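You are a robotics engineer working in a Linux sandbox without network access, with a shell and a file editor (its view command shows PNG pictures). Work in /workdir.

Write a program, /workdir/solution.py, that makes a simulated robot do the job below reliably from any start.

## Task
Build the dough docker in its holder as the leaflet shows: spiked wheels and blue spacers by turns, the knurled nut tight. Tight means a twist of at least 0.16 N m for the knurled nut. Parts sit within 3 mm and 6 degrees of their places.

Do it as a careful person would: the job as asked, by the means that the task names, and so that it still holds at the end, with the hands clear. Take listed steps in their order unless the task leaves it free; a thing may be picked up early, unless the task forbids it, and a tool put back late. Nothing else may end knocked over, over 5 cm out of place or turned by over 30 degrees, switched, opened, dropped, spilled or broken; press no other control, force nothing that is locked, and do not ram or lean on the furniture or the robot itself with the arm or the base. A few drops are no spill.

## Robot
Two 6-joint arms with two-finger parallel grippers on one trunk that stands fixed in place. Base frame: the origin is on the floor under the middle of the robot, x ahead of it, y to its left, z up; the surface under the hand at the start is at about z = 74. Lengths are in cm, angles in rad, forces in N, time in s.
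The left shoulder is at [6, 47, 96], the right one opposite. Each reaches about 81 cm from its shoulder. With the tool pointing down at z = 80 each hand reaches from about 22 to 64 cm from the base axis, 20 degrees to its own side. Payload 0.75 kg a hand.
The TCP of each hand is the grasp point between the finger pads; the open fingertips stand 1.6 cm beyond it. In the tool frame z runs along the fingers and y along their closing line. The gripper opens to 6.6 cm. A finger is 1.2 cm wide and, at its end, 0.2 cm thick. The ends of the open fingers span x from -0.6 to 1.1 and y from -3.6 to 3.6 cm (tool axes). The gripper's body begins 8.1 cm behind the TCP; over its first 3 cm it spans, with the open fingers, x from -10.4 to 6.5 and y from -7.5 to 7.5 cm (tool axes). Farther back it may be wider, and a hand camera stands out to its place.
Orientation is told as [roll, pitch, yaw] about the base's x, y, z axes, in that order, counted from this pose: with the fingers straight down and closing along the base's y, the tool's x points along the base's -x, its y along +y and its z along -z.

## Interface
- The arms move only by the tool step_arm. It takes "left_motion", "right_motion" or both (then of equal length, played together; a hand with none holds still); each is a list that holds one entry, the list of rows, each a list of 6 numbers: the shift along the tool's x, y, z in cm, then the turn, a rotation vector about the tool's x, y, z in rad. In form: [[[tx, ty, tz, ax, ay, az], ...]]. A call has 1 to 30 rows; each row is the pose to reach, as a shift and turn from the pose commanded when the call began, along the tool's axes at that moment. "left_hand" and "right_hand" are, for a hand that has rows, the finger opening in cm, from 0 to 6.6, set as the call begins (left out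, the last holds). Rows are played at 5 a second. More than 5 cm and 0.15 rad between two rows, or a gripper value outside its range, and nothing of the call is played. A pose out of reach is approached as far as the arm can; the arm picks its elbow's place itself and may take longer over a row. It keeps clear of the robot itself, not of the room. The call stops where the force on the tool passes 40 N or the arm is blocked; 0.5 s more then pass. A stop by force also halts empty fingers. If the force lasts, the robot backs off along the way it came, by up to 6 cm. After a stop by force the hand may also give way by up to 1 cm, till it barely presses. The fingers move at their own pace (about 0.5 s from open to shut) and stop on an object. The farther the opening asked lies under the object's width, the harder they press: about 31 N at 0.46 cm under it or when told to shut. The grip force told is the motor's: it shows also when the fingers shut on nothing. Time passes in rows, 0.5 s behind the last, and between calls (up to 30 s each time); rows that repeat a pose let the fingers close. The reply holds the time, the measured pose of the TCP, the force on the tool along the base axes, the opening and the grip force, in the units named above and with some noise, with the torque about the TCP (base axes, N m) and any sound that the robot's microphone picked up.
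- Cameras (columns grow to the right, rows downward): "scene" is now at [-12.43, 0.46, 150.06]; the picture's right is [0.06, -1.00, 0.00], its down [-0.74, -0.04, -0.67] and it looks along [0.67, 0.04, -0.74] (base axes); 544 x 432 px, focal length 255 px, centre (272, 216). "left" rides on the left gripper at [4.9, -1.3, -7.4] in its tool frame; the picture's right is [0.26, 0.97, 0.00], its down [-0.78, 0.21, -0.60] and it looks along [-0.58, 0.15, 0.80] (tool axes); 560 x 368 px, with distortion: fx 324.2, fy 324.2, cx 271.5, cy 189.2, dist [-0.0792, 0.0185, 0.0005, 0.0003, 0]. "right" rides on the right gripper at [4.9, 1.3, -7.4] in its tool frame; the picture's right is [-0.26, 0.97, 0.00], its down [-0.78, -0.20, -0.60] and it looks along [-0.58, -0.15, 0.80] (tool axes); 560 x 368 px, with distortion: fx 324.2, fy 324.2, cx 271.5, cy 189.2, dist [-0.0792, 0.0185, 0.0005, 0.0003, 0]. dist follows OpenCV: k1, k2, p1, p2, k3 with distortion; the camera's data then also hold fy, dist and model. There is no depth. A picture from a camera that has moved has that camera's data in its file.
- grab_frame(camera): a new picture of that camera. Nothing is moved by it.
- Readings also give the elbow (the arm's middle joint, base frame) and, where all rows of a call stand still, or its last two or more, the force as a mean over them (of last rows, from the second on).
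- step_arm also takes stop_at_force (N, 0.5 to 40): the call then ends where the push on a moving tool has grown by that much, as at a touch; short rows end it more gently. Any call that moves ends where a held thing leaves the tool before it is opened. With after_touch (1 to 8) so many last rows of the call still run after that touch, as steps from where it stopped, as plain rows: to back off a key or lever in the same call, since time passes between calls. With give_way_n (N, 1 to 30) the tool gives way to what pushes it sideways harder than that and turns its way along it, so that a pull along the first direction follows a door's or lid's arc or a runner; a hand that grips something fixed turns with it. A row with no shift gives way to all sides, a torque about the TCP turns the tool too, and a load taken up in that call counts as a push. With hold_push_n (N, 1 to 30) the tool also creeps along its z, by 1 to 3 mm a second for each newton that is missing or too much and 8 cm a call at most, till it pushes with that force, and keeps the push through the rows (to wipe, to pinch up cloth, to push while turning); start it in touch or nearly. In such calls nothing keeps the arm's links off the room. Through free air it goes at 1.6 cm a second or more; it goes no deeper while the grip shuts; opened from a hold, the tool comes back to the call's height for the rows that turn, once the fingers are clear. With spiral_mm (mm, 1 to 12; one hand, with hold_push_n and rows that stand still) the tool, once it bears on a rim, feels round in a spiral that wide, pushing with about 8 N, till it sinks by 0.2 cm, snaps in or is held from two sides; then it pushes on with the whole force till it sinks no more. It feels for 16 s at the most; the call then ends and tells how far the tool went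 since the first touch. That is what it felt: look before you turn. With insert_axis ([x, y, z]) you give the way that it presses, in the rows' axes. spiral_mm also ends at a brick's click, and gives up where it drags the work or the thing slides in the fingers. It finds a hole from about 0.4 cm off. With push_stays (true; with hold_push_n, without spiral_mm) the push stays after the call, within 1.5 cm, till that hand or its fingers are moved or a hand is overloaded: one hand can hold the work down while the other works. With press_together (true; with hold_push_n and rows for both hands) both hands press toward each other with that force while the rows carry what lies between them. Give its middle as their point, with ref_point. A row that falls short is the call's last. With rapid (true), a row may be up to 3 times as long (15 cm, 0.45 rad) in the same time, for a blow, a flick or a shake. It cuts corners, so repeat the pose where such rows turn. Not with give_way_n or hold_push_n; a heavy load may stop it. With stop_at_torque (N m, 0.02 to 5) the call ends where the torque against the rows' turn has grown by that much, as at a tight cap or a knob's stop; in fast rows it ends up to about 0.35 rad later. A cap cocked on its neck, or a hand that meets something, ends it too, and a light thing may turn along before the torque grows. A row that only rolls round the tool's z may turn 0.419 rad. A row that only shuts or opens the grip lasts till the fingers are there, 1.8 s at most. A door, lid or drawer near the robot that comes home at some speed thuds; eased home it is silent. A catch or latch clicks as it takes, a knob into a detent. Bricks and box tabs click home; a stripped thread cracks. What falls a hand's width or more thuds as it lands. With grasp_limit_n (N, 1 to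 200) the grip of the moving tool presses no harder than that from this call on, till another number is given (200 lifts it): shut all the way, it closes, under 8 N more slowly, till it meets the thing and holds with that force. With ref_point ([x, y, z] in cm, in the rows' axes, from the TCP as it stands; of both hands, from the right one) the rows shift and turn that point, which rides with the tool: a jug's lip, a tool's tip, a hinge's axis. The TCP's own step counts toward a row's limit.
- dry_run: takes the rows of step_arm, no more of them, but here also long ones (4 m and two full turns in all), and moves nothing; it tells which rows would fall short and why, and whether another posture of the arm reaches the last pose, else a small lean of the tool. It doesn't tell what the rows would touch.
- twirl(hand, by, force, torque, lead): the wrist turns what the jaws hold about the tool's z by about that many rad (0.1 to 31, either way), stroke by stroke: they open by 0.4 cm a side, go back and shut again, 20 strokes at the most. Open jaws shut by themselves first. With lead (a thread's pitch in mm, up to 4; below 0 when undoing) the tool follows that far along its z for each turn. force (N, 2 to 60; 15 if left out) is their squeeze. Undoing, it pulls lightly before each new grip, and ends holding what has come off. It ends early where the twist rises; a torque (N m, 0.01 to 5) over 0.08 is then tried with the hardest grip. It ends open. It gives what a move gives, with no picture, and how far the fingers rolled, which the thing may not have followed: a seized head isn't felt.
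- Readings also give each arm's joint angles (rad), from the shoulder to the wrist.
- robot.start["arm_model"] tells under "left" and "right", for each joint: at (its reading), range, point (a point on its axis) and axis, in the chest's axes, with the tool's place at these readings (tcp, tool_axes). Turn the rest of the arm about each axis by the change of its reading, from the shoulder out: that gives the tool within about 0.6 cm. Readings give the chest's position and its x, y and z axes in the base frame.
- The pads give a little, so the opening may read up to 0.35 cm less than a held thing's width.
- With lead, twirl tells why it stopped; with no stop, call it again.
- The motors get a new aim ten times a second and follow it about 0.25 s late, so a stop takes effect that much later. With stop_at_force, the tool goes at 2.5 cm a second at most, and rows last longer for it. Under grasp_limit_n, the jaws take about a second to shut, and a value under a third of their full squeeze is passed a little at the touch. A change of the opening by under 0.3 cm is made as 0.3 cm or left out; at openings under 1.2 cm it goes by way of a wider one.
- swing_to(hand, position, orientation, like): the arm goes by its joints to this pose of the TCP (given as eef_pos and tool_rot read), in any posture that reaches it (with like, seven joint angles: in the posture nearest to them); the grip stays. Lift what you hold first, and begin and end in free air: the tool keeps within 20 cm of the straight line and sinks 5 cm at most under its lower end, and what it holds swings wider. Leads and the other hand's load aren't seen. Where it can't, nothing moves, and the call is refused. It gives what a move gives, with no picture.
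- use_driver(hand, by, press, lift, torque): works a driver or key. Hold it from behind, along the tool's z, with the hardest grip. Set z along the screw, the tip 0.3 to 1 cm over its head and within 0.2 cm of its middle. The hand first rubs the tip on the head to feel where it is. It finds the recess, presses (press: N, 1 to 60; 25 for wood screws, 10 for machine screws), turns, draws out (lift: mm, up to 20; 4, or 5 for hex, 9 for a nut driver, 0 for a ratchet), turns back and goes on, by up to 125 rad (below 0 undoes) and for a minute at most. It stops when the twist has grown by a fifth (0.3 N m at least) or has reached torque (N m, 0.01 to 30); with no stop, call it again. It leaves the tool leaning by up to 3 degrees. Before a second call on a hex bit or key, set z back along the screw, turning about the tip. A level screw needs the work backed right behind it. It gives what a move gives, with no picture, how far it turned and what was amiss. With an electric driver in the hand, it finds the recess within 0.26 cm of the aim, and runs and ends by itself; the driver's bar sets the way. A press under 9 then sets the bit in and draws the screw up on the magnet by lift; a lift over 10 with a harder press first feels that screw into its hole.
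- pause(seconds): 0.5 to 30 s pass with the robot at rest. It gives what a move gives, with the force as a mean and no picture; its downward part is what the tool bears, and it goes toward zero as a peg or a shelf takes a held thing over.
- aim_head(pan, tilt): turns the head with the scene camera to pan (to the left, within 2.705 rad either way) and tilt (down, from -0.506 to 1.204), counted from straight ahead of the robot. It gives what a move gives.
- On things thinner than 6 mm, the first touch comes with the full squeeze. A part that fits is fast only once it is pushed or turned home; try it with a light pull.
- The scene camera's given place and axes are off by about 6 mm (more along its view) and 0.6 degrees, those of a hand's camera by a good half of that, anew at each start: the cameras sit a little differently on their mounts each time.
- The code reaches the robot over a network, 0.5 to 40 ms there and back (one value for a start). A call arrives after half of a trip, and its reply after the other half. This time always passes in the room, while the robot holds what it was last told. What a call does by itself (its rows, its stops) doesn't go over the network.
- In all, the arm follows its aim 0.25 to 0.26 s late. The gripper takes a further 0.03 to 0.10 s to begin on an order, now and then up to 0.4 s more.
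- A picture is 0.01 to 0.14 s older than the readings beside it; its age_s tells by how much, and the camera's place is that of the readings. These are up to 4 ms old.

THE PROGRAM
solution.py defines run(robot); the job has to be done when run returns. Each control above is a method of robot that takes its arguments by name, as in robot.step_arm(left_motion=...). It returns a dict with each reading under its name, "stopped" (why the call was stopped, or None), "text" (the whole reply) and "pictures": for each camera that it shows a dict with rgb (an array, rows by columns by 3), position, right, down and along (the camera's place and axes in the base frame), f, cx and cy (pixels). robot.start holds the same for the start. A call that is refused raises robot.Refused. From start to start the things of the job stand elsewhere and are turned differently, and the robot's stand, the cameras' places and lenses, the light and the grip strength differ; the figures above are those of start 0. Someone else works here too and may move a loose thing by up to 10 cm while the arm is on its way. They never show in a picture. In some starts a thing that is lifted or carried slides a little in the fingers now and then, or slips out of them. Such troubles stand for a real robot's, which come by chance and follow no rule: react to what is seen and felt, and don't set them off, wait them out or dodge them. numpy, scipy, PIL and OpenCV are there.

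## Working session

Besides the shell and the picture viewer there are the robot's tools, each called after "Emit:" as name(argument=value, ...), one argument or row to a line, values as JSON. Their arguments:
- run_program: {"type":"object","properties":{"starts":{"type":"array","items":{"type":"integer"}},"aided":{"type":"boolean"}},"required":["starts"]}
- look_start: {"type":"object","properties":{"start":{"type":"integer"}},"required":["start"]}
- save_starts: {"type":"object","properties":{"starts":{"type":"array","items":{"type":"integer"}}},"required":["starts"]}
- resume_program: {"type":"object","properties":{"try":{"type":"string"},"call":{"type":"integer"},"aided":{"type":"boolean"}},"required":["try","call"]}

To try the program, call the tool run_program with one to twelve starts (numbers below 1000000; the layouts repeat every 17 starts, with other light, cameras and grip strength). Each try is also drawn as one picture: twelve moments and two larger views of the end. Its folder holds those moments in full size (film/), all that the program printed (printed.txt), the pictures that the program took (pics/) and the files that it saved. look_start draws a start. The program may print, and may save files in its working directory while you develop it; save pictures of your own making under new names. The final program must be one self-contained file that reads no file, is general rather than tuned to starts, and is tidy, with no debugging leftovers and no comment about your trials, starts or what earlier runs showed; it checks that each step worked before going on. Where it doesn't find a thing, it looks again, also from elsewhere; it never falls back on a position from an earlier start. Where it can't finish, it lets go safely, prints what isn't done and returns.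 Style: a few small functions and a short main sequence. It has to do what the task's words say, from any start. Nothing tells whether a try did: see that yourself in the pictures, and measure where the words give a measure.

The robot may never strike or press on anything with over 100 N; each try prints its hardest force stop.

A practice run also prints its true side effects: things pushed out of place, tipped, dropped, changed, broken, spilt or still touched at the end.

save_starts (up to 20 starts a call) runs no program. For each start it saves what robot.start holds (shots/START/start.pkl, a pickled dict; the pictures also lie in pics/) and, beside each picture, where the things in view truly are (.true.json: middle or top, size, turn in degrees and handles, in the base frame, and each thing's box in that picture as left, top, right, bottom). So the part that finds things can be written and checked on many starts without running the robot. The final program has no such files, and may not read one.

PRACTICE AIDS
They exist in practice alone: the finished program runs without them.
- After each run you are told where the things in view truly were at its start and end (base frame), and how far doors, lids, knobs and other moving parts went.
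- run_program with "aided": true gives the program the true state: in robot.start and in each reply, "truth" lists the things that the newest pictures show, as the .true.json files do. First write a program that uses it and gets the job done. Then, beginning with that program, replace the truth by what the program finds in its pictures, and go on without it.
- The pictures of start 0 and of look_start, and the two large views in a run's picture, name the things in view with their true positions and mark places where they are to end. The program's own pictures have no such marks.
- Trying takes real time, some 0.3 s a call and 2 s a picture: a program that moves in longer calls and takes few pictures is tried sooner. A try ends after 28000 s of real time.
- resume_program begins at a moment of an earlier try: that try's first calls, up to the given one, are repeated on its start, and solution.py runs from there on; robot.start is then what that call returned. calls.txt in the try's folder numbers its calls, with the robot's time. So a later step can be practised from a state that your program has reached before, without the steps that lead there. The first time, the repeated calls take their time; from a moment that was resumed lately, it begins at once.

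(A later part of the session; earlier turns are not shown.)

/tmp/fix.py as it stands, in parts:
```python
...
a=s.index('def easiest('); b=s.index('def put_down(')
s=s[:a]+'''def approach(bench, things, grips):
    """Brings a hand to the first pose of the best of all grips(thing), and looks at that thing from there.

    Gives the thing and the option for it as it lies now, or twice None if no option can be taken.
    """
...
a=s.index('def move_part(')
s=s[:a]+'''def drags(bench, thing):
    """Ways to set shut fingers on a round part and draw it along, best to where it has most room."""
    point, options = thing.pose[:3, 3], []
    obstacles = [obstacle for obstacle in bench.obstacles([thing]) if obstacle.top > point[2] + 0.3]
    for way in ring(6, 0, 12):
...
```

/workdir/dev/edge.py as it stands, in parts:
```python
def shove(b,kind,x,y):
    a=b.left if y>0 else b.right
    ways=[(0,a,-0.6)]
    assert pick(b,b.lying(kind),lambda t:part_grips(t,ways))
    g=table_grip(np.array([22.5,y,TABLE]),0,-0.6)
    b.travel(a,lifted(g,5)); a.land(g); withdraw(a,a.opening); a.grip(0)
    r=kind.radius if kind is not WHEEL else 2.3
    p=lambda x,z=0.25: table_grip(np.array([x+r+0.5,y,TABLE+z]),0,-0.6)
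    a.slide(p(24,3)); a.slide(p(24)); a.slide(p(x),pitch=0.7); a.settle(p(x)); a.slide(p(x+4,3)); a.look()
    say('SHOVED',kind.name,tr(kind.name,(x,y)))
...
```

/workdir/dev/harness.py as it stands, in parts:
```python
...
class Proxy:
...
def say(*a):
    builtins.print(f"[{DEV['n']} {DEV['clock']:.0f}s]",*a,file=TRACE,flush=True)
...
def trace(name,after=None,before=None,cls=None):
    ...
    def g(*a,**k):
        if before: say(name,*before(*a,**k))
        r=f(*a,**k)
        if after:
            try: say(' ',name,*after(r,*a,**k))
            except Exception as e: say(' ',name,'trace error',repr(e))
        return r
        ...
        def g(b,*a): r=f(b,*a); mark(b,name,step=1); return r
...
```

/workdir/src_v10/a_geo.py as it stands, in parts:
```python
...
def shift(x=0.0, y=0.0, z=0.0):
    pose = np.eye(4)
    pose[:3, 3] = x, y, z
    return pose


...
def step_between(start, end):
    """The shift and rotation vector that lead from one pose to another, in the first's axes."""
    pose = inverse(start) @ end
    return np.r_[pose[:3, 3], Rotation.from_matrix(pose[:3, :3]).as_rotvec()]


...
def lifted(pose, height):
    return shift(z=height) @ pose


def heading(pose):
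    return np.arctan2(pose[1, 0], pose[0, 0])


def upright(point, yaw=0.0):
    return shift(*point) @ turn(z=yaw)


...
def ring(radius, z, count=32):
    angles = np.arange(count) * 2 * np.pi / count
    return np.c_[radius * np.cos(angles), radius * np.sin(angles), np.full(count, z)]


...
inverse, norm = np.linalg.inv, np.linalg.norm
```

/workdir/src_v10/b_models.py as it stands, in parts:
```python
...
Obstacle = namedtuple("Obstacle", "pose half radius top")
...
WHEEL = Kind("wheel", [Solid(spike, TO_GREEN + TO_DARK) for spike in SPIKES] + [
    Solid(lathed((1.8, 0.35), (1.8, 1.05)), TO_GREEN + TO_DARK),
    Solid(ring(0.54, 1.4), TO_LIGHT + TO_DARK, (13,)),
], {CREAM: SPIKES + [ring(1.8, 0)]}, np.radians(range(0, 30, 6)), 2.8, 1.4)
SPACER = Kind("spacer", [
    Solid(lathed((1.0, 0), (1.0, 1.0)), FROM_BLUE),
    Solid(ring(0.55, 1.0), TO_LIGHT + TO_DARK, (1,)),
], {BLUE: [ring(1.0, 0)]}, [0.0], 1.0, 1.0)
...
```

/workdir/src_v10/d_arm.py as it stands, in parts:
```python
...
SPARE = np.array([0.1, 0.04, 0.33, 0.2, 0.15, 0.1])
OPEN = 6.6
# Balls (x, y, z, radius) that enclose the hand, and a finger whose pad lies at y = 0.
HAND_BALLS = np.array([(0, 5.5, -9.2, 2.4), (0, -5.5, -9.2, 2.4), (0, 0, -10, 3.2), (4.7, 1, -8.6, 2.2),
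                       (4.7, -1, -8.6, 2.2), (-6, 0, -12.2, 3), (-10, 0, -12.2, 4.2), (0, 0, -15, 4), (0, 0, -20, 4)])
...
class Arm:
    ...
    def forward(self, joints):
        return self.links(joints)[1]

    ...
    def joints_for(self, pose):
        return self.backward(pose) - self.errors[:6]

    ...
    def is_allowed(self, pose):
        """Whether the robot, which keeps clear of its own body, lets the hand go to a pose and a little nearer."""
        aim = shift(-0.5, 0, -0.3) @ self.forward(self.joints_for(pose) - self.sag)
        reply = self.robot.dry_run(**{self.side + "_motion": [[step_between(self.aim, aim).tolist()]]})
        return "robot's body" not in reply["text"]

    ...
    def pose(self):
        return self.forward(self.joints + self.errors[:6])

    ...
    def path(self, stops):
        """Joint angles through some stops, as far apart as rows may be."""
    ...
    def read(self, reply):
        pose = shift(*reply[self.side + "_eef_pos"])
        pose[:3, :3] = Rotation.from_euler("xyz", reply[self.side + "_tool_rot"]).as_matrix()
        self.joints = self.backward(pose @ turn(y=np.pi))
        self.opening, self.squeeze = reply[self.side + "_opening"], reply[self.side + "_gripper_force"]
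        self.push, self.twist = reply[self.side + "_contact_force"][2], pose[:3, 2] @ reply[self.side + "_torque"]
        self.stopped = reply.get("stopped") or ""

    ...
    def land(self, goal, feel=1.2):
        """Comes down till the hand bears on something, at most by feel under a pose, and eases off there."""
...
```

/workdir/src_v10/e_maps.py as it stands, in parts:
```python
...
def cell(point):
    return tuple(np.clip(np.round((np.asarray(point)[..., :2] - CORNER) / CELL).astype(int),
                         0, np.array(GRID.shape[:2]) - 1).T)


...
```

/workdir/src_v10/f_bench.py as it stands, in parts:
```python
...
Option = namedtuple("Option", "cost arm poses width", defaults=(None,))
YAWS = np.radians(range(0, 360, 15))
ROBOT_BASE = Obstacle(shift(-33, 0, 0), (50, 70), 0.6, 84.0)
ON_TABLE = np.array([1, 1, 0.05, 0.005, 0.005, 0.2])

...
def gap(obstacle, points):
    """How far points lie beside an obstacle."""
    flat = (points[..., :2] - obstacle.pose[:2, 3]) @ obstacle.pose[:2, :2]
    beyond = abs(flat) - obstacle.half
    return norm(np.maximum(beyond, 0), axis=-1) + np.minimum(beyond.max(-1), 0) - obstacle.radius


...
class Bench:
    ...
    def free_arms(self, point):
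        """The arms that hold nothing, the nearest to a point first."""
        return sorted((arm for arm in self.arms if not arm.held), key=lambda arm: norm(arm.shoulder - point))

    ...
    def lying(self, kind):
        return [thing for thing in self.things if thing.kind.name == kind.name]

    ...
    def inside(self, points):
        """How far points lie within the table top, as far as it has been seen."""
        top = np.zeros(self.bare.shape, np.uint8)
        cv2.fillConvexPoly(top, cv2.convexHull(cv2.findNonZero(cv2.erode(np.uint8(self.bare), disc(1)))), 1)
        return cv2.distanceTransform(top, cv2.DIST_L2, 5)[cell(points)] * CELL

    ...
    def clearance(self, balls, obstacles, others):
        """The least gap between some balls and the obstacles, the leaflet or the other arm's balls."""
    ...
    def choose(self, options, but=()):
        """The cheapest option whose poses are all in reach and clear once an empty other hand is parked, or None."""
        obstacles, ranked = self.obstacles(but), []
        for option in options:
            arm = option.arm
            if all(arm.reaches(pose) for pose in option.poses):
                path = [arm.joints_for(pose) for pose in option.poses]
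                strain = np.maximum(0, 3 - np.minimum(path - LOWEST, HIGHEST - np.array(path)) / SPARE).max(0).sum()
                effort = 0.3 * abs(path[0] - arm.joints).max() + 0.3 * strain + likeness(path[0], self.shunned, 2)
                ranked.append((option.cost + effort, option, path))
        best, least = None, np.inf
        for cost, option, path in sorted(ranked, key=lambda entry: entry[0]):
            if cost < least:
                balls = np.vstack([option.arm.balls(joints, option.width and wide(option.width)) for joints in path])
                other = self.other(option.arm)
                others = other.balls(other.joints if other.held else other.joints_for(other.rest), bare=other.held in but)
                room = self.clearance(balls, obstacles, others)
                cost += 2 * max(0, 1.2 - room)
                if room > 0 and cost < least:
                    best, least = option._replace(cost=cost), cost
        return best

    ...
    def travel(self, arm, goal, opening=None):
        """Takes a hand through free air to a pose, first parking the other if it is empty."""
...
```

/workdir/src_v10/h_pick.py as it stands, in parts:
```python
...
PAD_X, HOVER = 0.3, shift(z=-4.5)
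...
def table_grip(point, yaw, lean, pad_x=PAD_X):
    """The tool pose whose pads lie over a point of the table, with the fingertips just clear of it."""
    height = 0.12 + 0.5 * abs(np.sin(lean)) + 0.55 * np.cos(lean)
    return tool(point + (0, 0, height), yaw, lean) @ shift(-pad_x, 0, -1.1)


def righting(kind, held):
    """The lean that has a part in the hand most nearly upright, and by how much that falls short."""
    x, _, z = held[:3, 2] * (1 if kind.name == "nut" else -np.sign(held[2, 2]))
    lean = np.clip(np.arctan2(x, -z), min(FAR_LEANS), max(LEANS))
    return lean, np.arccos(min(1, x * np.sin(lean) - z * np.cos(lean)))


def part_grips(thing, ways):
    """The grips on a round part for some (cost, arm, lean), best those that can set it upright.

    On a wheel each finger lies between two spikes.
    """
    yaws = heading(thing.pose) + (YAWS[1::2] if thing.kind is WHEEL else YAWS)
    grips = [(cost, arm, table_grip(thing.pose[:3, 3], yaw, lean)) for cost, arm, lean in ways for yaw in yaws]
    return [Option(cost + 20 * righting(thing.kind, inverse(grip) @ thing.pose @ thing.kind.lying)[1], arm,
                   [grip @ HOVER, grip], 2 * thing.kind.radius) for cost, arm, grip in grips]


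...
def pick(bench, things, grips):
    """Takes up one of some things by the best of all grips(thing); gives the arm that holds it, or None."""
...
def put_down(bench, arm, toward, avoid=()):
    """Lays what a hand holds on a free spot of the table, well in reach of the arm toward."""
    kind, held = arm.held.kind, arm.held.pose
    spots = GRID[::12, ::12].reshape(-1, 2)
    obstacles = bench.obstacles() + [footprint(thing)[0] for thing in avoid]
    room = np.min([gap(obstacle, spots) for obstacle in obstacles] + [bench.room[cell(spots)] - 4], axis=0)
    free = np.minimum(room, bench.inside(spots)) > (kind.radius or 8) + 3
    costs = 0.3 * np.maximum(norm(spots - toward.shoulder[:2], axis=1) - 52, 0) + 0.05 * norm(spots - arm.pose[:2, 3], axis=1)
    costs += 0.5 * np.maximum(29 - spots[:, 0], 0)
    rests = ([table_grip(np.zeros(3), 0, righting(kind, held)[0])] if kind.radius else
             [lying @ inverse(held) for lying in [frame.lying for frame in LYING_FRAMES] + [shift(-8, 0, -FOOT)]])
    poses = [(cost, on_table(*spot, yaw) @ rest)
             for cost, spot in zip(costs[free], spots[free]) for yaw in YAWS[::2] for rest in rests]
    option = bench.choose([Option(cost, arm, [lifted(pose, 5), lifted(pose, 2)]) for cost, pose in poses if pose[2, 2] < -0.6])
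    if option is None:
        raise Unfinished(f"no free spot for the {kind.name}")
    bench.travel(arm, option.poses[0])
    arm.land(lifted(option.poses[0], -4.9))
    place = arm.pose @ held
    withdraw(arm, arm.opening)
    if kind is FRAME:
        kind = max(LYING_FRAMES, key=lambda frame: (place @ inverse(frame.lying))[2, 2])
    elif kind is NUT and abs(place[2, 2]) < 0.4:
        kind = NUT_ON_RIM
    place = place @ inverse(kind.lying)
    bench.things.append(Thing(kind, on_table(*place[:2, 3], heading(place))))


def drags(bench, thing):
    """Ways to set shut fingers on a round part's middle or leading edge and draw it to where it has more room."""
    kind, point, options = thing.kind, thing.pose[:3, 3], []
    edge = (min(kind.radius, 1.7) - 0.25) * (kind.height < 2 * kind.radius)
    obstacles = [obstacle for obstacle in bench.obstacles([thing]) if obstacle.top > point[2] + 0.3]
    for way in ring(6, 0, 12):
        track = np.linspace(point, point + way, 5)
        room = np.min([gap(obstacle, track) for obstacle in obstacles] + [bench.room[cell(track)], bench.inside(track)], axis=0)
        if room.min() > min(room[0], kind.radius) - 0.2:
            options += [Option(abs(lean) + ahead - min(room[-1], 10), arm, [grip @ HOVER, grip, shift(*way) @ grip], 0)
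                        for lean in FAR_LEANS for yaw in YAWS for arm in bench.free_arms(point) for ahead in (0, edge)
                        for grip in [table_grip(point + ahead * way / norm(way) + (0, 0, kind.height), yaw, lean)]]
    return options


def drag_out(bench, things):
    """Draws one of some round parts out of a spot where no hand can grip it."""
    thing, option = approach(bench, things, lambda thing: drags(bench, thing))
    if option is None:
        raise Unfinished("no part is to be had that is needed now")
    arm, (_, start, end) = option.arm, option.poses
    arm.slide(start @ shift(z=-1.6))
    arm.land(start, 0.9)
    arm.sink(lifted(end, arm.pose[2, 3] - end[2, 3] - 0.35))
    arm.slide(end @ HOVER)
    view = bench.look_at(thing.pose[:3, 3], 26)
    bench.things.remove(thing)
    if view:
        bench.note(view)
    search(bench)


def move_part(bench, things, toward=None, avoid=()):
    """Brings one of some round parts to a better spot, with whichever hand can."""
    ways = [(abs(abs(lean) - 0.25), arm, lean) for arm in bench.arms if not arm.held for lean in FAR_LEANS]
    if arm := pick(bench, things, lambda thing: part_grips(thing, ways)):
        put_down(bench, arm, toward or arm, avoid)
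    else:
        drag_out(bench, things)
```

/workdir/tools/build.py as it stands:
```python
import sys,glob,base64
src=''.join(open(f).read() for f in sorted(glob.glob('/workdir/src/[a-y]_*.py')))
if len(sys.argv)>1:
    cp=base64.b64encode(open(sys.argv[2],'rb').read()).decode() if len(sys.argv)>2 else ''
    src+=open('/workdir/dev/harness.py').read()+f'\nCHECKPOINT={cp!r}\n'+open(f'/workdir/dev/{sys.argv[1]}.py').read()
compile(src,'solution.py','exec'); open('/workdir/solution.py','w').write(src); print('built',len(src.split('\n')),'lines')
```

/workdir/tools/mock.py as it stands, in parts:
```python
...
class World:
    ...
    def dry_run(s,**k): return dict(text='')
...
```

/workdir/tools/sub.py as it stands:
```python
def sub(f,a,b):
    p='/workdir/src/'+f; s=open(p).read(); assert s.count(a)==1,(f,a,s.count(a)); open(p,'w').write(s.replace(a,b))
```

```bash
cd /workdir; cat src/b_models.py; grep -n "is_allowed" src/*.py tools/mock.py dev/*.py
```

```text
# ---------------------------------------------------------------- the things

# A solid is convex. Its edge lists the changes of (light, green, blue) of which one is met on
# leaving it, each scaled to 1; against numbers the solids behind that edge, 0 for none.
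Solid = namedtuple("Solid", "corners edge against", defaults=(None, (0,)))
# A kind of thing: its solids, its patches of colour from above, the turns in which it is sought,
# its radius and height if it is round, the pose in which it lies, and the support that a fit needs.
Kind = namedtuple("Kind", "name solids patches turns radius height lying least", defaults=(0, 0, np.eye(4), 0.7))
# Something that stands in a hand's way: a rectangle grown by a radius, up to a height.
Obstacle = namedtuple("Obstacle", "pose half radius top")


class Thing:
    def __init__(self, kind, pose):
        self.kind, self.pose = kind, pose


def placed(pose, solids):
    return [solid._replace(corners=apply(pose, solid.corners)) for solid in solids]


TO_GREEN, TO_LIGHT, TO_DARK, FROM_BLUE = [(0, 25, 0)], [(5, 0, 0)], [(-5, 0, 0)], [(0, 0, -5)]
TO_ANY = TO_GREEN + TO_LIGHT + TO_DARK
DARK, STEEL, CREAM, BLUE, WOOD = range(5)
ALONG_X = turn(y=np.pi / 2)

SOCKET, RING_TOP, RING_RADIUS = shift(-7.5, 0, 0), 2.6, 1.8
PLATE = block((-12.5, 12.5), (-5, 5), (0.2, 0.95))
HOLDER = Kind("holder", [
    Solid(PLATE, TO_GREEN),
    Solid(apply(SOCKET, ring(RING_RADIUS, RING_TOP)), TO_DARK, (0, 1)),
    Solid(apply(SOCKET, ring(0.845, RING_TOP)), TO_LIGHT, (2,)),
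    Solid(block((6, 8.44), (-2.19, 2.19), (1, 10.7)), TO_GREEN),
], {DARK: [PLATE]}, np.radians(range(0, 180, 3)))

# The frame's origin is its threaded tip; z runs up the axle and x along the handle.
FOOT, COLLAR, THREAD, WIRE_X, HANDLE_Z = -16.0, -12.6, -1.4, 5.0, -7.12
SEAT = SOCKET @ shift(z=17.2)


def frame_solids(edge, girth=1.0):
    """The steel rods, which seem thinner where their sides mirror the table, then the handle."""
    handle = shift(z=HANDLE_Z) @ ALONG_X
    rods = [(np.eye(4), 0.8, FOOT + 0.05, -14.6), (shift(z=-13.62) @ ALONG_X, 0.37, 1, WIRE_X - 0.9),
            (np.eye(4), 1.1, -14.6, COLLAR - 0.08), (shift(WIRE_X), 0.37, -12.7, HANDLE_Z - 0.9),
            (handle, 0.37, WIRE_X + 0.9, 8), (np.eye(4), 0.5, COLLAR, THREAD), (np.eye(4), 0.39, THREAD, -0.05)]
    return ([Solid(apply(pose, lathed((radius * girth, start), (radius * girth, end))), edge)
             for pose, radius, start, end in rods]
            + [Solid(apply(handle, lathed((0.9, 8.03), (1.31, 9.3), (1.31, 18.6), (0.9, 19.2))), [(0, 0, 3)])])


def lying_frame(side):
    """The frame lying on one side or the other, about the near end of its handle."""
    lying = shift(-8, HANDLE_Z * side, 1.48) @ turn(x=side * (np.pi / 2 - 0.025))
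    solids = [solid._replace(edge=TO_GREEN) for solid in placed(lying, frame_solids(None, 0.85))]
    patches = {STEEL: [solid.corners for solid in solids[:-1]], WOOD: [solids[-1].corners]}
    return Kind("frame", solids, patches, np.radians(range(0, 360, 4)), lying=lying, least=0.5)


FRAME, LYING_FRAMES = Kind("frame", frame_solids(TO_ANY), {}, []), [lying_frame(1), lying_frame(-1)]
PINCH = shift(z=-2.3)  # where fingers hold the axle, and about which point it is seen from above
FRAME_FROM_ABOVE = placed(inverse(PINCH), [
    *frame_solids(None)[3:5], frame_solids(None)[1], Solid(ring(1.1, COLLAR), TO_DARK + TO_GREEN),
    *frame_solids(None)[5:], Solid(ring(0.29, 0), TO_LIGHT + TO_GREEN, (0, 6))])
FRAME_BALLS = np.array([(0, 0, z, 1.2) for z in range(-15, 0, 3)] + [(4.5, 0, -13, 1.2)]
                       + [(x, 0, HANDLE_Z, 1.7) for x in range(6, 20, 3)])

SPIKES = [apply(shift(z=0.7) @ turn(z=k * np.pi / 6) @ ALONG_X, lathed((0.28, 1.8), (0.135, 2.78), count=8))
          for k in range(12)]
WHEEL = Kind("wheel", [Solid(spike, TO_GREEN + TO_DARK) for spike in SPIKES] + [
    Solid(lathed((1.8, 0.35), (1.8, 1.05)), TO_GREEN + TO_DARK),
    Solid(ring(0.54, 1.4), TO_LIGHT + TO_DARK, (13,)),
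], {CREAM: SPIKES + [ring(1.8, 0)]}, np.radians(range(0, 30, 6)), 2.8, 1.4)
SPACER = Kind("spacer", [
    Solid(lathed((1.0, 0), (1.0, 1.0)), FROM_BLUE),
    Solid(ring(0.55, 1.0), TO_LIGHT + TO_DARK, (1,)),
], {BLUE: [ring(1.0, 0)]}, [0.0], 1.0, 1.0)
NUT = Kind("nut", [
    Solid(ring(1.325, 1.5), TO_GREEN + TO_DARK),
    Solid(ring(0.415, 1.5), TO_LIGHT + TO_DARK, (1,)),
], {STEEL: [ring(1.3, 0)]}, [0.0], 1.35, 1.5)
STACK = [WHEEL, SPACER] * 4 + [WHEEL]
ORDER = [FRAME, *STACK, NUT]
UPRIGHT = {kind.name: kind for kind in ORDER}


def on_rim(kind, solids, least):
    lying = shift(-kind.height / 2, 0, kind.radius) @ ALONG_X
    return kind._replace(solids=placed(lying, solids), turns=np.radians(range(0, 360, 30)),
                         height=2 * kind.radius, lying=lying, least=least)


NUT_ON_RIM = on_rim(NUT, [Solid(lathed((0.85, 0), (0.85, 0.5)), TO_ANY),
                          Solid(lathed((1.35, 0.5), (1.35, 1.5)), TO_ANY)], 0.52)
NUT_ON_HEAD = NUT._replace(lying=shift(z=NUT.height) @ turn(x=np.pi), least=0.49, solids=[
    Solid(ring(1.325, 1.0), TO_GREEN + TO_DARK),
    Solid(lathed((0.85, 1.0), (0.85, 1.5)), TO_LIGHT + TO_DARK, (0, 1)),
    Solid(ring(0.415, 1.5), TO_LIGHT + TO_DARK, (2,))])
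# The ways in which each thing may come to lie.
RESTS = {"frame": LYING_FRAMES, "wheel": [WHEEL], "spacer": [SPACER, on_rim(SPACER, SPACER.solids[:1], 0.7)],
         "nut": [NUT, NUT_ON_HEAD, NUT_ON_RIM]}

TIP = block((-0.2, 0.8), (0, 0.17), (1.65,))
KNUCKLE = np.array([(-1.47, 0.35, -2), (1.6, 0.35, -2), (-1.47, 1.78, -2), (1.5, 1.78, -2)])


def finger_solids(opening):
    """The ends of the two fingers, then the rest of them, in the tool's axes."""
    middle = (TIP.mean(0) + 3 * KNUCKLE) / 4 + (TIP[[0, 2, 1, 3]] - TIP.mean(0)) / 4
    pieces = [(np.r_[TIP, middle], TO_LIGHT), (np.r_[middle, block((-3.2, 2.6), (0.5, 3.6), (-5.5,))], None)]
    return [Solid((corners + (0, opening / 2, 0)) * (1, side, 1), edge)
            for corners, edge in pieces for side in (1, -1)]
src/d_arm.py:61:    def is_allowed(self, pose):
src/h_pick.py:103:    if option is None or not option.arm.is_allowed(option.poses[1]):
dev/edge.py:12:    trace('is_allowed',lambda r,a,p:(r,),cls=Arm)
```

```bash
cd /workdir; python3 - <<'EOF'
exec(open('/workdir/tools/sub.py').read())
sub('d_arm.py','''    def is_allowed(self, pose):
        """Whether the robot, which keeps clear of its own body, lets the hand go to a pose and a little nearer."""
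        aim = shift(-0.5, 0, -0.3) @ self.forward(self.joints_for(pose) - self.sag)
        reply = self.robot.dry_run(**{self.side + "_motion": [[step_between(self.aim, aim).tolist()]]})
        return "robot's body" not in reply["text"]
''','''    def barrier(self, joints):
        """The robot's base where it seems to be by the arm's readings; the robot holds the hand back there."""
        error = self.forward(joints + self.errors[:6]) - self.forward(joints - self.sag)
        return ROBOT_BASE._replace(pose=shift(error[0, 3] - 0.25) @ ROBOT_BASE.pose)
''')
sub('d_arm.py','''OPEN = 6.6
''','''OPEN = 6.6
ROBOT_BASE = Obstacle(shift(-33, 0, 0), (50, 70), 0.6, 84.0)
''')
sub('f_bench.py','''ROBOT_BASE = Obstacle(shift(-33, 0, 0), (50, 70), 0.6, 84.0)
''','')
sub('f_bench.py','''                room = self.clearance(balls, obstacles, others)
                cost += 2''','''                room = self.clearance(balls, obstacles + [option.arm.barrier(path[-1])], others)
                cost += 2''')
sub('h_pick.py',"if option is None or not option.arm.is_allowed(option.poses[1]):","if option is None:")
sub('h_pick.py',"edge = (min(kind.radius, 1.7) - 0.25) * (kind.height < 2 * kind.radius)","edge = (min(kind.radius, 1.8) - 0.7) * (kind.height < 2 * kind.radius)")
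sub('h_pick.py',"arm.pose[2, 3] - end[2, 3] - 0.35))","arm.pose[2, 3] - end[2, 3] - 0.7))")
EOF
grep -n "ROBOT_BASE" src/*.py; cat src/i_holder.py | head -120
```

```text
src/d_arm.py:10:ROBOT_BASE = Obstacle(shift(-33, 0, 0), (50, 70), 0.6, 84.0)
src/d_arm.py:65:        return ROBOT_BASE._replace(pose=shift(error[0, 3] - 0.25) @ ROBOT_BASE.pose)
src/f_bench.py:124:        obstacles = [ROBOT_BASE] + [part for thing in self.things if thing not in but for part in footprint(thing)]
src/h_pick.py:110:    if (under := thing.kind.radius + 0.6 - gap(ROBOT_BASE, thing.pose[:3, 3])) > 0:
src/i_holder.py:48:            margin = min(bench.room[cell(corners)].min(), bench.inside(corners).min(), gap(ROBOT_BASE, corners).min() - 2.4)


# ---------------------------------------------------------------- bringing the holder in reach

# The tool's poses, in the frame's axes, for holding the axle's top with the closing line along the handle.
# They lean such that the hand's camera sees the frame's foot.
TOP_GRIPS = [tool((0, 0, -2.3), yaw, 0.2) @ shift(-PAD_X, 0, -0.3) for yaw in (np.pi / 2, -np.pi / 2)]


def straight_down(arm, point, roll=0.0):
    """The tool pose that points down at a point with the last joint at roll."""
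    way = point - arm.shoulder
    pose = tool(point, np.arctan2(way[1], way[0]) + np.pi)
    return pose @ turn(z=roll - arm.joints_for(pose)[5])


def top_grips(bench, arm, seat, spare=1.0):
    """The grips by which an arm can set the frame on a seat, with the back of the hand clear of the leaflet."""
    return [grip for grip in TOP_GRIPS if bench.room[cell(apply(seat @ grip, HAND_BALLS[6, :3]))] > -2
            and arm.reaches(seat @ grip, spare) and arm.reaches(lifted(seat @ grip, 5), spare)]


def suits(bench, taker, holder, spare):
    """Whether, with the holder there, one arm can set the frame in and either arm can turn the nut."""
    seat = holder @ SEAT
    return top_grips(bench, taker, seat, spare) and any(
        arm.reaches(straight_down(arm, seat[:3, 3] + (0, 0, 1.8)), spare) for arm in bench.arms)


def trail(holder, way, length):
    """The holder on its way when it is pulled by its ring: it swings round as a trailer of some length does."""
    count, poses = int(norm(way) / 2) + 1, [holder @ SOCKET]
    for _ in range(count):
        front = poses[-1][:3, 3] + way / count
        tail = apply(poses[-1], (length, 0, 0)) - front
        poses.append(upright(front, np.arctan2(tail[1], tail[0])))
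    return [Thing(HOLDER, pose @ inverse(SOCKET)) for pose in poses[1:]]


def plan_pull(bench, taker):
    """The least troublesome pull that makes the holder suit: its way, its sweep, and the things in that."""
    plans, socket = [], (bench.holder.pose @ SOCKET)[:3, 3]
    for way in block(range(-30, 11, 2), range(-24, 25, 2), [0]):
        trails = [trail(bench.holder.pose, way, length) for length in (16, 40)]
        if all(suits(bench, taker, holders[-1].pose, 1.8) for holders in trails):
            sweep = sum(trails, [])
            corners = np.vstack([apply(holder.pose, PLATE) for holder in sweep])
            margin = min(bench.room[cell(corners)].min(), bench.inside(corners).min(), gap(ROBOT_BASE, corners).min() - 2.4)
            blockers = [thing for thing in bench.things if overlaps(thing, sweep, 0.7)]
            shoulders = np.array([arm.shoulder[:2] for arm in bench.arms if norm(socket + way - arm.shoulder) < 69])
            relays = sum(norm(shoulders - thing.pose[:2, 3], axis=1).min() > 66 for thing in bench.things if thing.kind.radius)
            cost = norm(way) + 5 * relays + sum(6 if thing.kind.radius else 40 for thing in blockers) + 20 * max(0, 2 - margin)
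            plans.append((cost, way, sweep, blockers))
    if not plans:
        raise Unfinished("the holder cannot be brought in reach")
    return min(plans, key=lambda plan: plan[0])[1:]


def holder_grips(bench, way):
    """Ways to pull the holder by its ring, best along the closing line, or else lengthwise by its fork."""
    holder = bench.holder.pose
    socket, fork = apply(holder @ SOCKET, (0, 0, 1.3)), apply(holder, (7.2, 0, 5))
    grips = [(2 * abs(np.cos(yaw - np.arctan2(way[1], way[0]))), socket, yaw, 2 * RING_RADIUS, way) for yaw in YAWS]
    grips += [(20 + width, fork, heading(holder) + k * np.pi / 2, width, 6 * holder[:3, 0])
              for k, width in enumerate((4.4, 2.45) * 2)]
    return [Option(cost + abs(lean), arm, [grip @ shift(z=-9), grip, shift(*way) @ grip], width)
            for cost, point, yaw, width, way in grips for lean in FAR_LEANS
            for grip in [table_grip(point, yaw, lean)] for arm in bench.free_arms(point)]


def pull(bench, way):
    """Pulls the holder some way, taking some weight off it, and finds it again."""
    option = bench.choose(holder_grips(bench, way), but=[bench.holder])
    if option is None:
        raise Unfinished("no way to grip the holder")
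    arm, (hover, grip, end) = option.arm, option.poses
    way, point = (end - grip)[:3, 3], grip[:3, 3]
    bench.travel(arm, hover, OPEN)
    fit = bench.look(arm).seek(HOLDER.solids, bench.holder.pose, [0.6, 0.6, 0.4, 0.01, 0.01, 0.03], 1.0)
    if fit.support < 0.55:
        raise Unfinished("the holder is not where it was")
    grip = shift(*apply(fit.pose @ inverse(bench.holder.pose), point) - point) @ grip
    take(arm, grip, option.width)
    start, gone, lead = lifted(arm.pose, 2), 0 * way, 2 * way / norm(way)
    for _ in range(3):
        poses = line(shift(*gone) @ start, shift(*way + lead) @ start, 0.7)
        free = arm.follow([arm.joints_for(pose) for pose in poses], free=False)
        gone = (arm.pose - start)[:3, 3] * (1, 1, 0)
        if not free or norm(way - gone) < 1:
            break
        lead += (way - gone) / max(1, norm(way - gone) / 2)
    if arm.squeeze > 5:
        arm.slide(shift(*gone) @ lifted(start, -2), free=False)
    withdraw(arm, option.width)
    bench.holder = trail(bench.holder.pose, gone, 20)[-1]
    locate_holder(bench)
    calibrate(bench, arm, 1)


def bring_holder(bench, taker):
    """Pulls the holder to where the arms can do their work, first clearing its way."""
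    for _ in range(12):
        if suits(bench, taker, bench.holder.pose, 1.25):
            return
        way, sweep, blockers = plan_pull(bench, taker)
        if any(thing.kind.radius for thing in blockers):
            move_part(bench, [thing for thing in blockers if thing.kind.radius], avoid=sweep)
        else:
            pull(bench, way / np.ceil(norm(way) / 10))
    raise Unfinished("the holder did not come in reach")
```

```bash
cd /workdir; python3 - <<'EOF'
import re
s=open('dev/edge.py').read()
s=s.replace("    trace('is_allowed',lambda r,a,p:(r,),cls=Arm)\n","")
s=re.sub(r"CASES=.*","CASES=[(WHEEL,18.9,31),(SPACER,18.9,-16),(WHEEL,18.2,-24),(SPACER,18.5,-10),(SPACER,19.4,12),(SPACER,18.7,23)]",s)
open('dev/edge.py','w').write(s)
EOF
python3 tools/build.py edge runs/054_start1005/cp_28.bin
```

```text
built 1957 lines
```

Emit:
resume_program(
  try="054_start1005",
  call=28,
  aided=true,
)

```text
start 1005: the program ran to its end; ended at 248 s after 130 calls; force stops 0; side effects: none; picture: runs/060_start1005/film.png
truly, at the start (base frame, cm): docker holder middle [38.0, 1.0, 79.4], turned -90.0 degrees; docker frame middle [38.9, -25.7, 75.3], turned -72.0 degrees; spiked wheel middle [22.1, 18.2, 74.7], turned -170.0 degrees; wheel spacer middle [28.5, 18.0, 74.5], turned -95.0 degrees; spiked wheel middle [22.9, 39.4, 74.7], turned 151.0 degrees; wheel spacer middle [26.4, 10.2, 74.5], turned -72.0 degrees; spiked wheel middle [35.4, 20.7, 74.7], turned 63.0 degrees; wheel spacer middle [24.6, -0.4, 74.5], turned 15.0 degrees; spiked wheel middle [53.1, 35.1, 74.7], turned -101.0 degrees; wheel spacer middle [23.5, 4.6, 74.5], turned -17.0 degrees; spiked wheel middle [48.3, 15.5, 74.7], turned -60.0 degrees; leaflet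 middle [66.0, 4.4, 87.3], turned -98.0 degrees
truly, at the end (base frame, cm): docker holder middle [38.0, 1.0, 79.4], turned -90.0 degrees; docker frame middle [39.0, -25.8, 75.3], turned -67.0 degrees; spiked wheel middle [22.1, 18.2, 74.7], turned -170.0 degrees; wheel spacer middle [28.5, 18.0, 74.5], turned -95.0 degrees; spiked wheel middle [22.9, 39.4, 74.7], turned 151.0 degrees; wheel spacer middle [29.5, -16.8, 74.5], turned -20.0 degrees; spiked wheel middle [35.4, 20.7, 74.7], turned 63.0 degrees; wheel spacer middle [24.6, -0.4, 74.5], turned 15.0 degrees; spiked wheel middle [53.1, 35.1, 74.7], turned -101.0 degrees; wheel spacer middle [23.5, 4.6, 74.5], turned -17.0 degrees; spiked wheel middle [17.9, 30.7, 74.7], turned 101.0 degrees; knurled nut middle [18.8, -4.6, 74.7], turned -10.0 degrees; leaflet middle [66.0, 4.4, 87.3], turned -98.0 degrees
ERROR AssertionError()
setbacks 0
```

```bash
cd /workdir; cut -c1-230 runs/060_start1005/trace.txt
```

```text
[30 67s]   measure left lean -0.6 wheel 0 {14: 0.85, 2: 0} [49.23 15.74 74.15] moved 0.2 true ([48.3, 15.5, 74.7], -60.0, 0)
[36 74s]   land [0.07 0.05 0.05] [0.3, -0.3, 1.0] [(1.26, 1.3), (0.19, 1.8), (-0.02, 1.8), (-0.02, 6.6)]
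[37 76s]   shut_on 5.6 5.35 25.7
[43 89s]   land [-0.13  0.08  0.13] [-0.7, 0.7, -2.4] [(5.01, -2.0), (0.3, 1.5), (0.08, 1.5), (-0.04, 11.1)]
[50 99s]   settle True [-0.08 -0.01  0.  ]
[52 101s] SHOVED wheel ([18.1, 31.0, 74.7], 103.0, 0)
[54 102s] KNOWN [18.92 31.07]
[56 106s]   measure left lean -0.75 wheel 0 {14: 0.88, 2: 0.95, 8: 0.47} [19.06 31.14 74.06] moved 0.0 true ([18.1, 31.0, 74.7], 103.0, 0)
[62 114s]   land [ 0.01 -0.17 -0.35] [2.7, -1.8, 1.1] [(0.64, 1.1), (0.35, 2.4), (0.05, 1.2), (-0.05, 8.1)]
[63 117s]     sink -0.05 [-0.22 -0.12 -0.05] [-1.4, 1.5, 1.7] 
[66 120s]   search True {'wheel': 5, 'spacer': 4, 'nut': 1, 'frame': 1}
[66 120s] KNOWN [19.01 30.98]
[68 124s]   measure left lean -0.61 wheel 0 {14: 0.94, 2: 1.0} [19.12 30.97 74.06] moved 0.0 true ([18.2, 30.9, 74.7], 102.0, 0)
[75 133s]   land [ 0.16 -0.15 -0.51] [2.6, -2.1, 2.0] [(0.43, 2.5), (0.24, 5.5), (0.05, 8.3), (-0.05, 19.1)]
[76 136s]     sink -0.18 [-0.33  0.05 -0.18] [-2.7, 1.3, 1.4] 
[79 140s]   search False {'wheel': 4, 'spacer': 4, 'nut': 1, 'frame': 1}
[79 140s] MISSING
[81 142s] KNOWN [18.64 30.96]
[83 146s]   measure left lean -0.75 wheel 0 {14: 0.9, 2: 0.95} [18.84 31.05 74.09] moved 0.0 true ([17.9, 30.9, 74.7], 100.0, 0)
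[88 152s]   land [-0.11 -0.01 -0.09] [-0.1, -0.6, 1.7] [(1.37, 0.8), (0.37, 0.8), (0.02, 2.8), (-0.02, 12.3)]
[89 155s]     sink -0.02 [-0.15 -0.01 -0.02] [-2.2, 2.0, 0.8] 
[92 158s]   search True {'wheel': 5, 'spacer': 4, 'nut': 1, 'frame': 1}
[92 158s] KNOWN [18.95 30.79]
[94 162s]   measure left lean -0.75 wheel 0 {14: 0.92, 2: 1.0} [19.02 30.88 74.07] moved 0.0 true ([18.1, 30.7, 74.7], 101.0, 0)
[100 170s]   land [ 0.11 -0.05 -0.33] [1.3, -0.1, 1.2] [(0.7, 1.3), (0.4, 1.8), (0.16, 4.1), (-0.02, 7.7)]
[101 172s]     sink 0.05 [-0.23  0.04  0.05] [-1.4, 1.9, 0.6] 
[104 176s]   search False {'wheel': 4, 'spacer': 4, 'nut': 1, 'frame': 1}
[106 179s] RESULT wheel ([17.9, 30.7, 74.7], 101.0, 0)
[109 188s]   measure right lean -0.58 spacer 0 {2: 0.99, 14: 0.63} [27.23 10.42 74.19] moved 0.0 true ([26.4, 10.2, 74.5], -72.0, 0)
[115 195s]   land [0.12 0.09 0.04] [1.4, 2.8, -2.0] [(1.24, 1.5), (0.19, 0.8), (-0.01, 1.8), (-0.03, 4.7)]
[116 197s]   shut_on 2.0 1.89 26.0
[123 207s]   land [-0.09 -0.07 -0.05] [-1.0, -0.3, -1.7] [(0.76, 1.6), (0.33, 1.6), (0.06, 2.2), (-0.03, 6.1)]
[130 217s]   settle True [-0.05  0.04 -0.03]
[132 218s] SHOVED spacer ([19.6, -17.3, 74.5], 10.0, 0)
[134 220s] MISSING
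[136 222s] KNOWN [ 20.33 -17.15]
[138 224s]   measure right lean -0.3 spacer 0 {2: 1.0, 14: 0.21} [ 20.12 -17.16  73.9 ] moved 0.0 true ([19.6, -17.3, 74.5], 10.0, 0)
[144 231s]   land [-0.07 -0.09 -0.  ] [-2.4, -2.9, 4.3] [(1.3, 1.6), (0.33, 0.7), (0.01, 2.9), (-0.01, 10.9)]
[145 233s]   shut_on 2.0 1.86 25.3
[152 242s]   land [-0.    0.07 -0.24] [0.8, 0.0, 0.0] [(0.56, 1.2), (0.29, 0.9), (0.0, 3.2), (-0.01, 8.5)]
[154 245s]   put_down [ 30.08 -16.85]
[154 245s] MISSING
[156 247s] KNOWN [ 30.08 -16.85]
[158 248s] RESULT spacer ([29.5, -16.8, 74.5], -20.0, 0)
Traceback (most recent call last):
  File "solution.py", line 1926, in run
    DEV['bench']=b; experiment(b)
                    ~~~~~~~~~~^^^
  File "solution.py", line 1944, in experiment
    shove(b,kind,x,y)
    ~~~~~^^^^^^^^^^^^
  File "solution.py", line 1935, in shove
    assert pick(b,b.lying(kind),lambda t:part_grips(t,ways))
           ~~~~^^^^^^^^^^^^^^^^^^^^^^^^^^^^^^^^^^^^^^^^^^^^^
AssertionError
[158 248s] end; real 218 cpu 23
```

```bash
cd /workdir; python3 - <<'EOF'
exec(open('/workdir/tools/sub.py').read())
sub('h_pick.py','''def part_grips(thing, ways):
    """The grips on a round part for some (cost, arm, lean), best those that can set it upright.

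    On a wheel each finger lies between two spikes.
    """
    yaws = heading(thing.pose) + (YAWS[1::2] if thing.kind is WHEEL else YAWS)
    grips = [(cost, arm, table_grip(thing.pose[:3, 3], yaw, lean)) for cost, arm, lean in ways for yaw in yaws]
    return [Option(cost + 20 * righting(thing.kind, inverse(grip) @ thing.pose @ thing.kind.lying)[1], arm,
                   [grip @ HOVER, grip], 2 * thing.kind.radius) for cost, arm, grip in grips]
''','''def part_grips(thing, ways, by_edge=False):
    """The grips on a round part for some (cost, arm, lean), best those that can set it upright.

    On a wheel each finger lies between two spikes. A grip by the edge stops short of the part's middle.
    """
    kind = thing.kind
    yaws = heading(thing.pose) + (YAWS[1::2] if kind is WHEEL else YAWS)
    short, width = (2.2, 4.2) if by_edge and kind is WHEEL else (0.35 * by_edge, 2 * kind.radius)
    grips = [(cost, arm, upright(thing.pose[:3, 3], yaw) @ table_grip(np.array([-short * np.sign(lean), 0, 0]), 0, lean))
             for cost, arm, lean in ways for yaw in yaws]
    return [Option(cost + 4 * by_edge + 20 * righting(kind, inverse(grip) @ thing.pose @ kind.lying)[1], arm,
                   [grip @ HOVER, grip], width) for cost, arm, grip in grips]
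''')
s=open('src/h_pick.py').read()
i=s.index('def drags('); j=s.index('def drag_out(')
s=s[:i]+'''def drags(bench, thing):
    """Ways to set shut fingers on a round part's bore and draw it along, best to where it has most room."""
    point, options = thing.pose[:3, 3], []
    obstacles = [obstacle for obstacle in bench.obstacles([thing]) if obstacle.top > point[2] + 0.3]
    for way in ring(6, 0, 12):
        track = np.linspace(point, point + way, 5)
        room = np.min([gap(obstacle, track) for obstacle in obstacles] + [bench.room[cell(track)], bench.inside(track)], axis=0)
        if room.min() > min(room[0], thing.kind.radius) - 0.2:
            options += [Option(abs(lean) - min(room[-1], 10), arm, [grip @ HOVER, grip, shift(*way) @ grip], 0)
                        for lean in FAR_LEANS for yaw in YAWS for arm in bench.free_arms(point)
                        for grip in [table_grip(point + (0, 0, thing.kind.height), yaw, lean)]]
    return options


'''+s[j:]
open('src/h_pick.py','w').write(s)
sub('h_pick.py',"arm.pose[2, 3] - end[2, 3] - 0.7))","arm.pose[2, 3] - end[2, 3] - 0.5))")
sub('h_pick.py',"lambda thing: part_grips(thing, ways)):","lambda thing: part_grips(thing, ways) + part_grips(thing, ways, by_edge=True)):")
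s=open('dev/edge.py').read()
s=s.replace("assert pick(b,b.lying(kind),lambda t:part_grips(t,ways))","assert pick(b,[t for t in b.lying(kind) if t.pose[0,3]>21.5],lambda t:part_grips(t,ways+[(1,a,-0.3)]))")
s=s.replace("b.travel(a,lifted(g,5)); a.land(g);","b.travel(a,lifted(g,5)); a.land(g@inverse(a.held.pose)@a.held.pose);")
s=s.replace("ways+[(1,a,-0.3)]","ways")
import re
s=re.sub(r"CASES=.*","CASES=[(WHEEL,18.9,31),(SPACER,18.4,-14),(WHEEL,17.6,26),(SPACER,18.9,-8),(SPACER,18.7,12),(WHEEL,17.0,8)]",s)
s=s.replace("        shove(b,kind,x,y)\n","        try: shove(b,kind,x,y)\n        except (AssertionError,Unfinished) as e: say('NO SHOVE',e); continue\n")
open('dev/edge.py','w').write(s)
EOF
python3 tools/build.py edge runs/054_start1005/cp_28.bin
```

```text
built 1960 lines
```

Emit:
resume_program(
  try="054_start1005",
  call=28,
  aided=true,
)

```text
start 1005: the program ran to its end; ended at 521 s after 327 calls; force stops 0; side effects: none; picture: runs/061_start1005/film.png
truly, at the start (base frame, cm): docker holder middle [38.0, 1.0, 79.4], turned -90.0 degrees; docker frame middle [38.9, -25.7, 75.3], turned -72.0 degrees; spiked wheel middle [22.1, 18.2, 74.7], turned -170.0 degrees; wheel spacer middle [28.5, 18.0, 74.5], turned -95.0 degrees; spiked wheel middle [22.9, 39.4, 74.7], turned 151.0 degrees; wheel spacer middle [26.4, 10.2, 74.5], turned -72.0 degrees; spiked wheel middle [35.4, 20.7, 74.7], turned 63.0 degrees; wheel spacer middle [24.6, -0.4, 74.5], turned 15.0 degrees; spiked wheel middle [53.1, 35.1, 74.7], turned -101.0 degrees; wheel spacer middle [23.5, 4.6, 74.5], turned -17.0 degrees; spiked wheel middle [48.3, 15.5, 74.7], turned -60.0 degrees; leaflet middle [66.0, 4.4, 87.3], turned -98.0 degrees
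truly, at the end (base frame, cm): docker holder middle [38.0, 1.0, 79.4], turned -90.0 degrees; docker frame middle [38.9, -25.7, 75.3], turned -72.0 degrees; spiked wheel middle [22.1, 18.1, 74.7], turned -167.0 degrees; wheel spacer middle [28.5, 18.0, 74.5], turned -95.0 degrees; spiked wheel middle [22.9, 39.4, 74.7], turned 151.0 degrees; wheel spacer middle [29.5, -14.0, 74.5], turned -7.0 degrees; spiked wheel middle [33.0, 21.7, 74.7], turned 16.0 degrees; spiked wheel middle [35.0, 33.8, 74.7], turned -136.0 degrees; spiked wheel middle [27.1, 29.7, 74.7], turned 13.0 degrees; knurled nut middle [18.8, -4.6, 74.7], turned -10.0 degrees
setbacks 0
```

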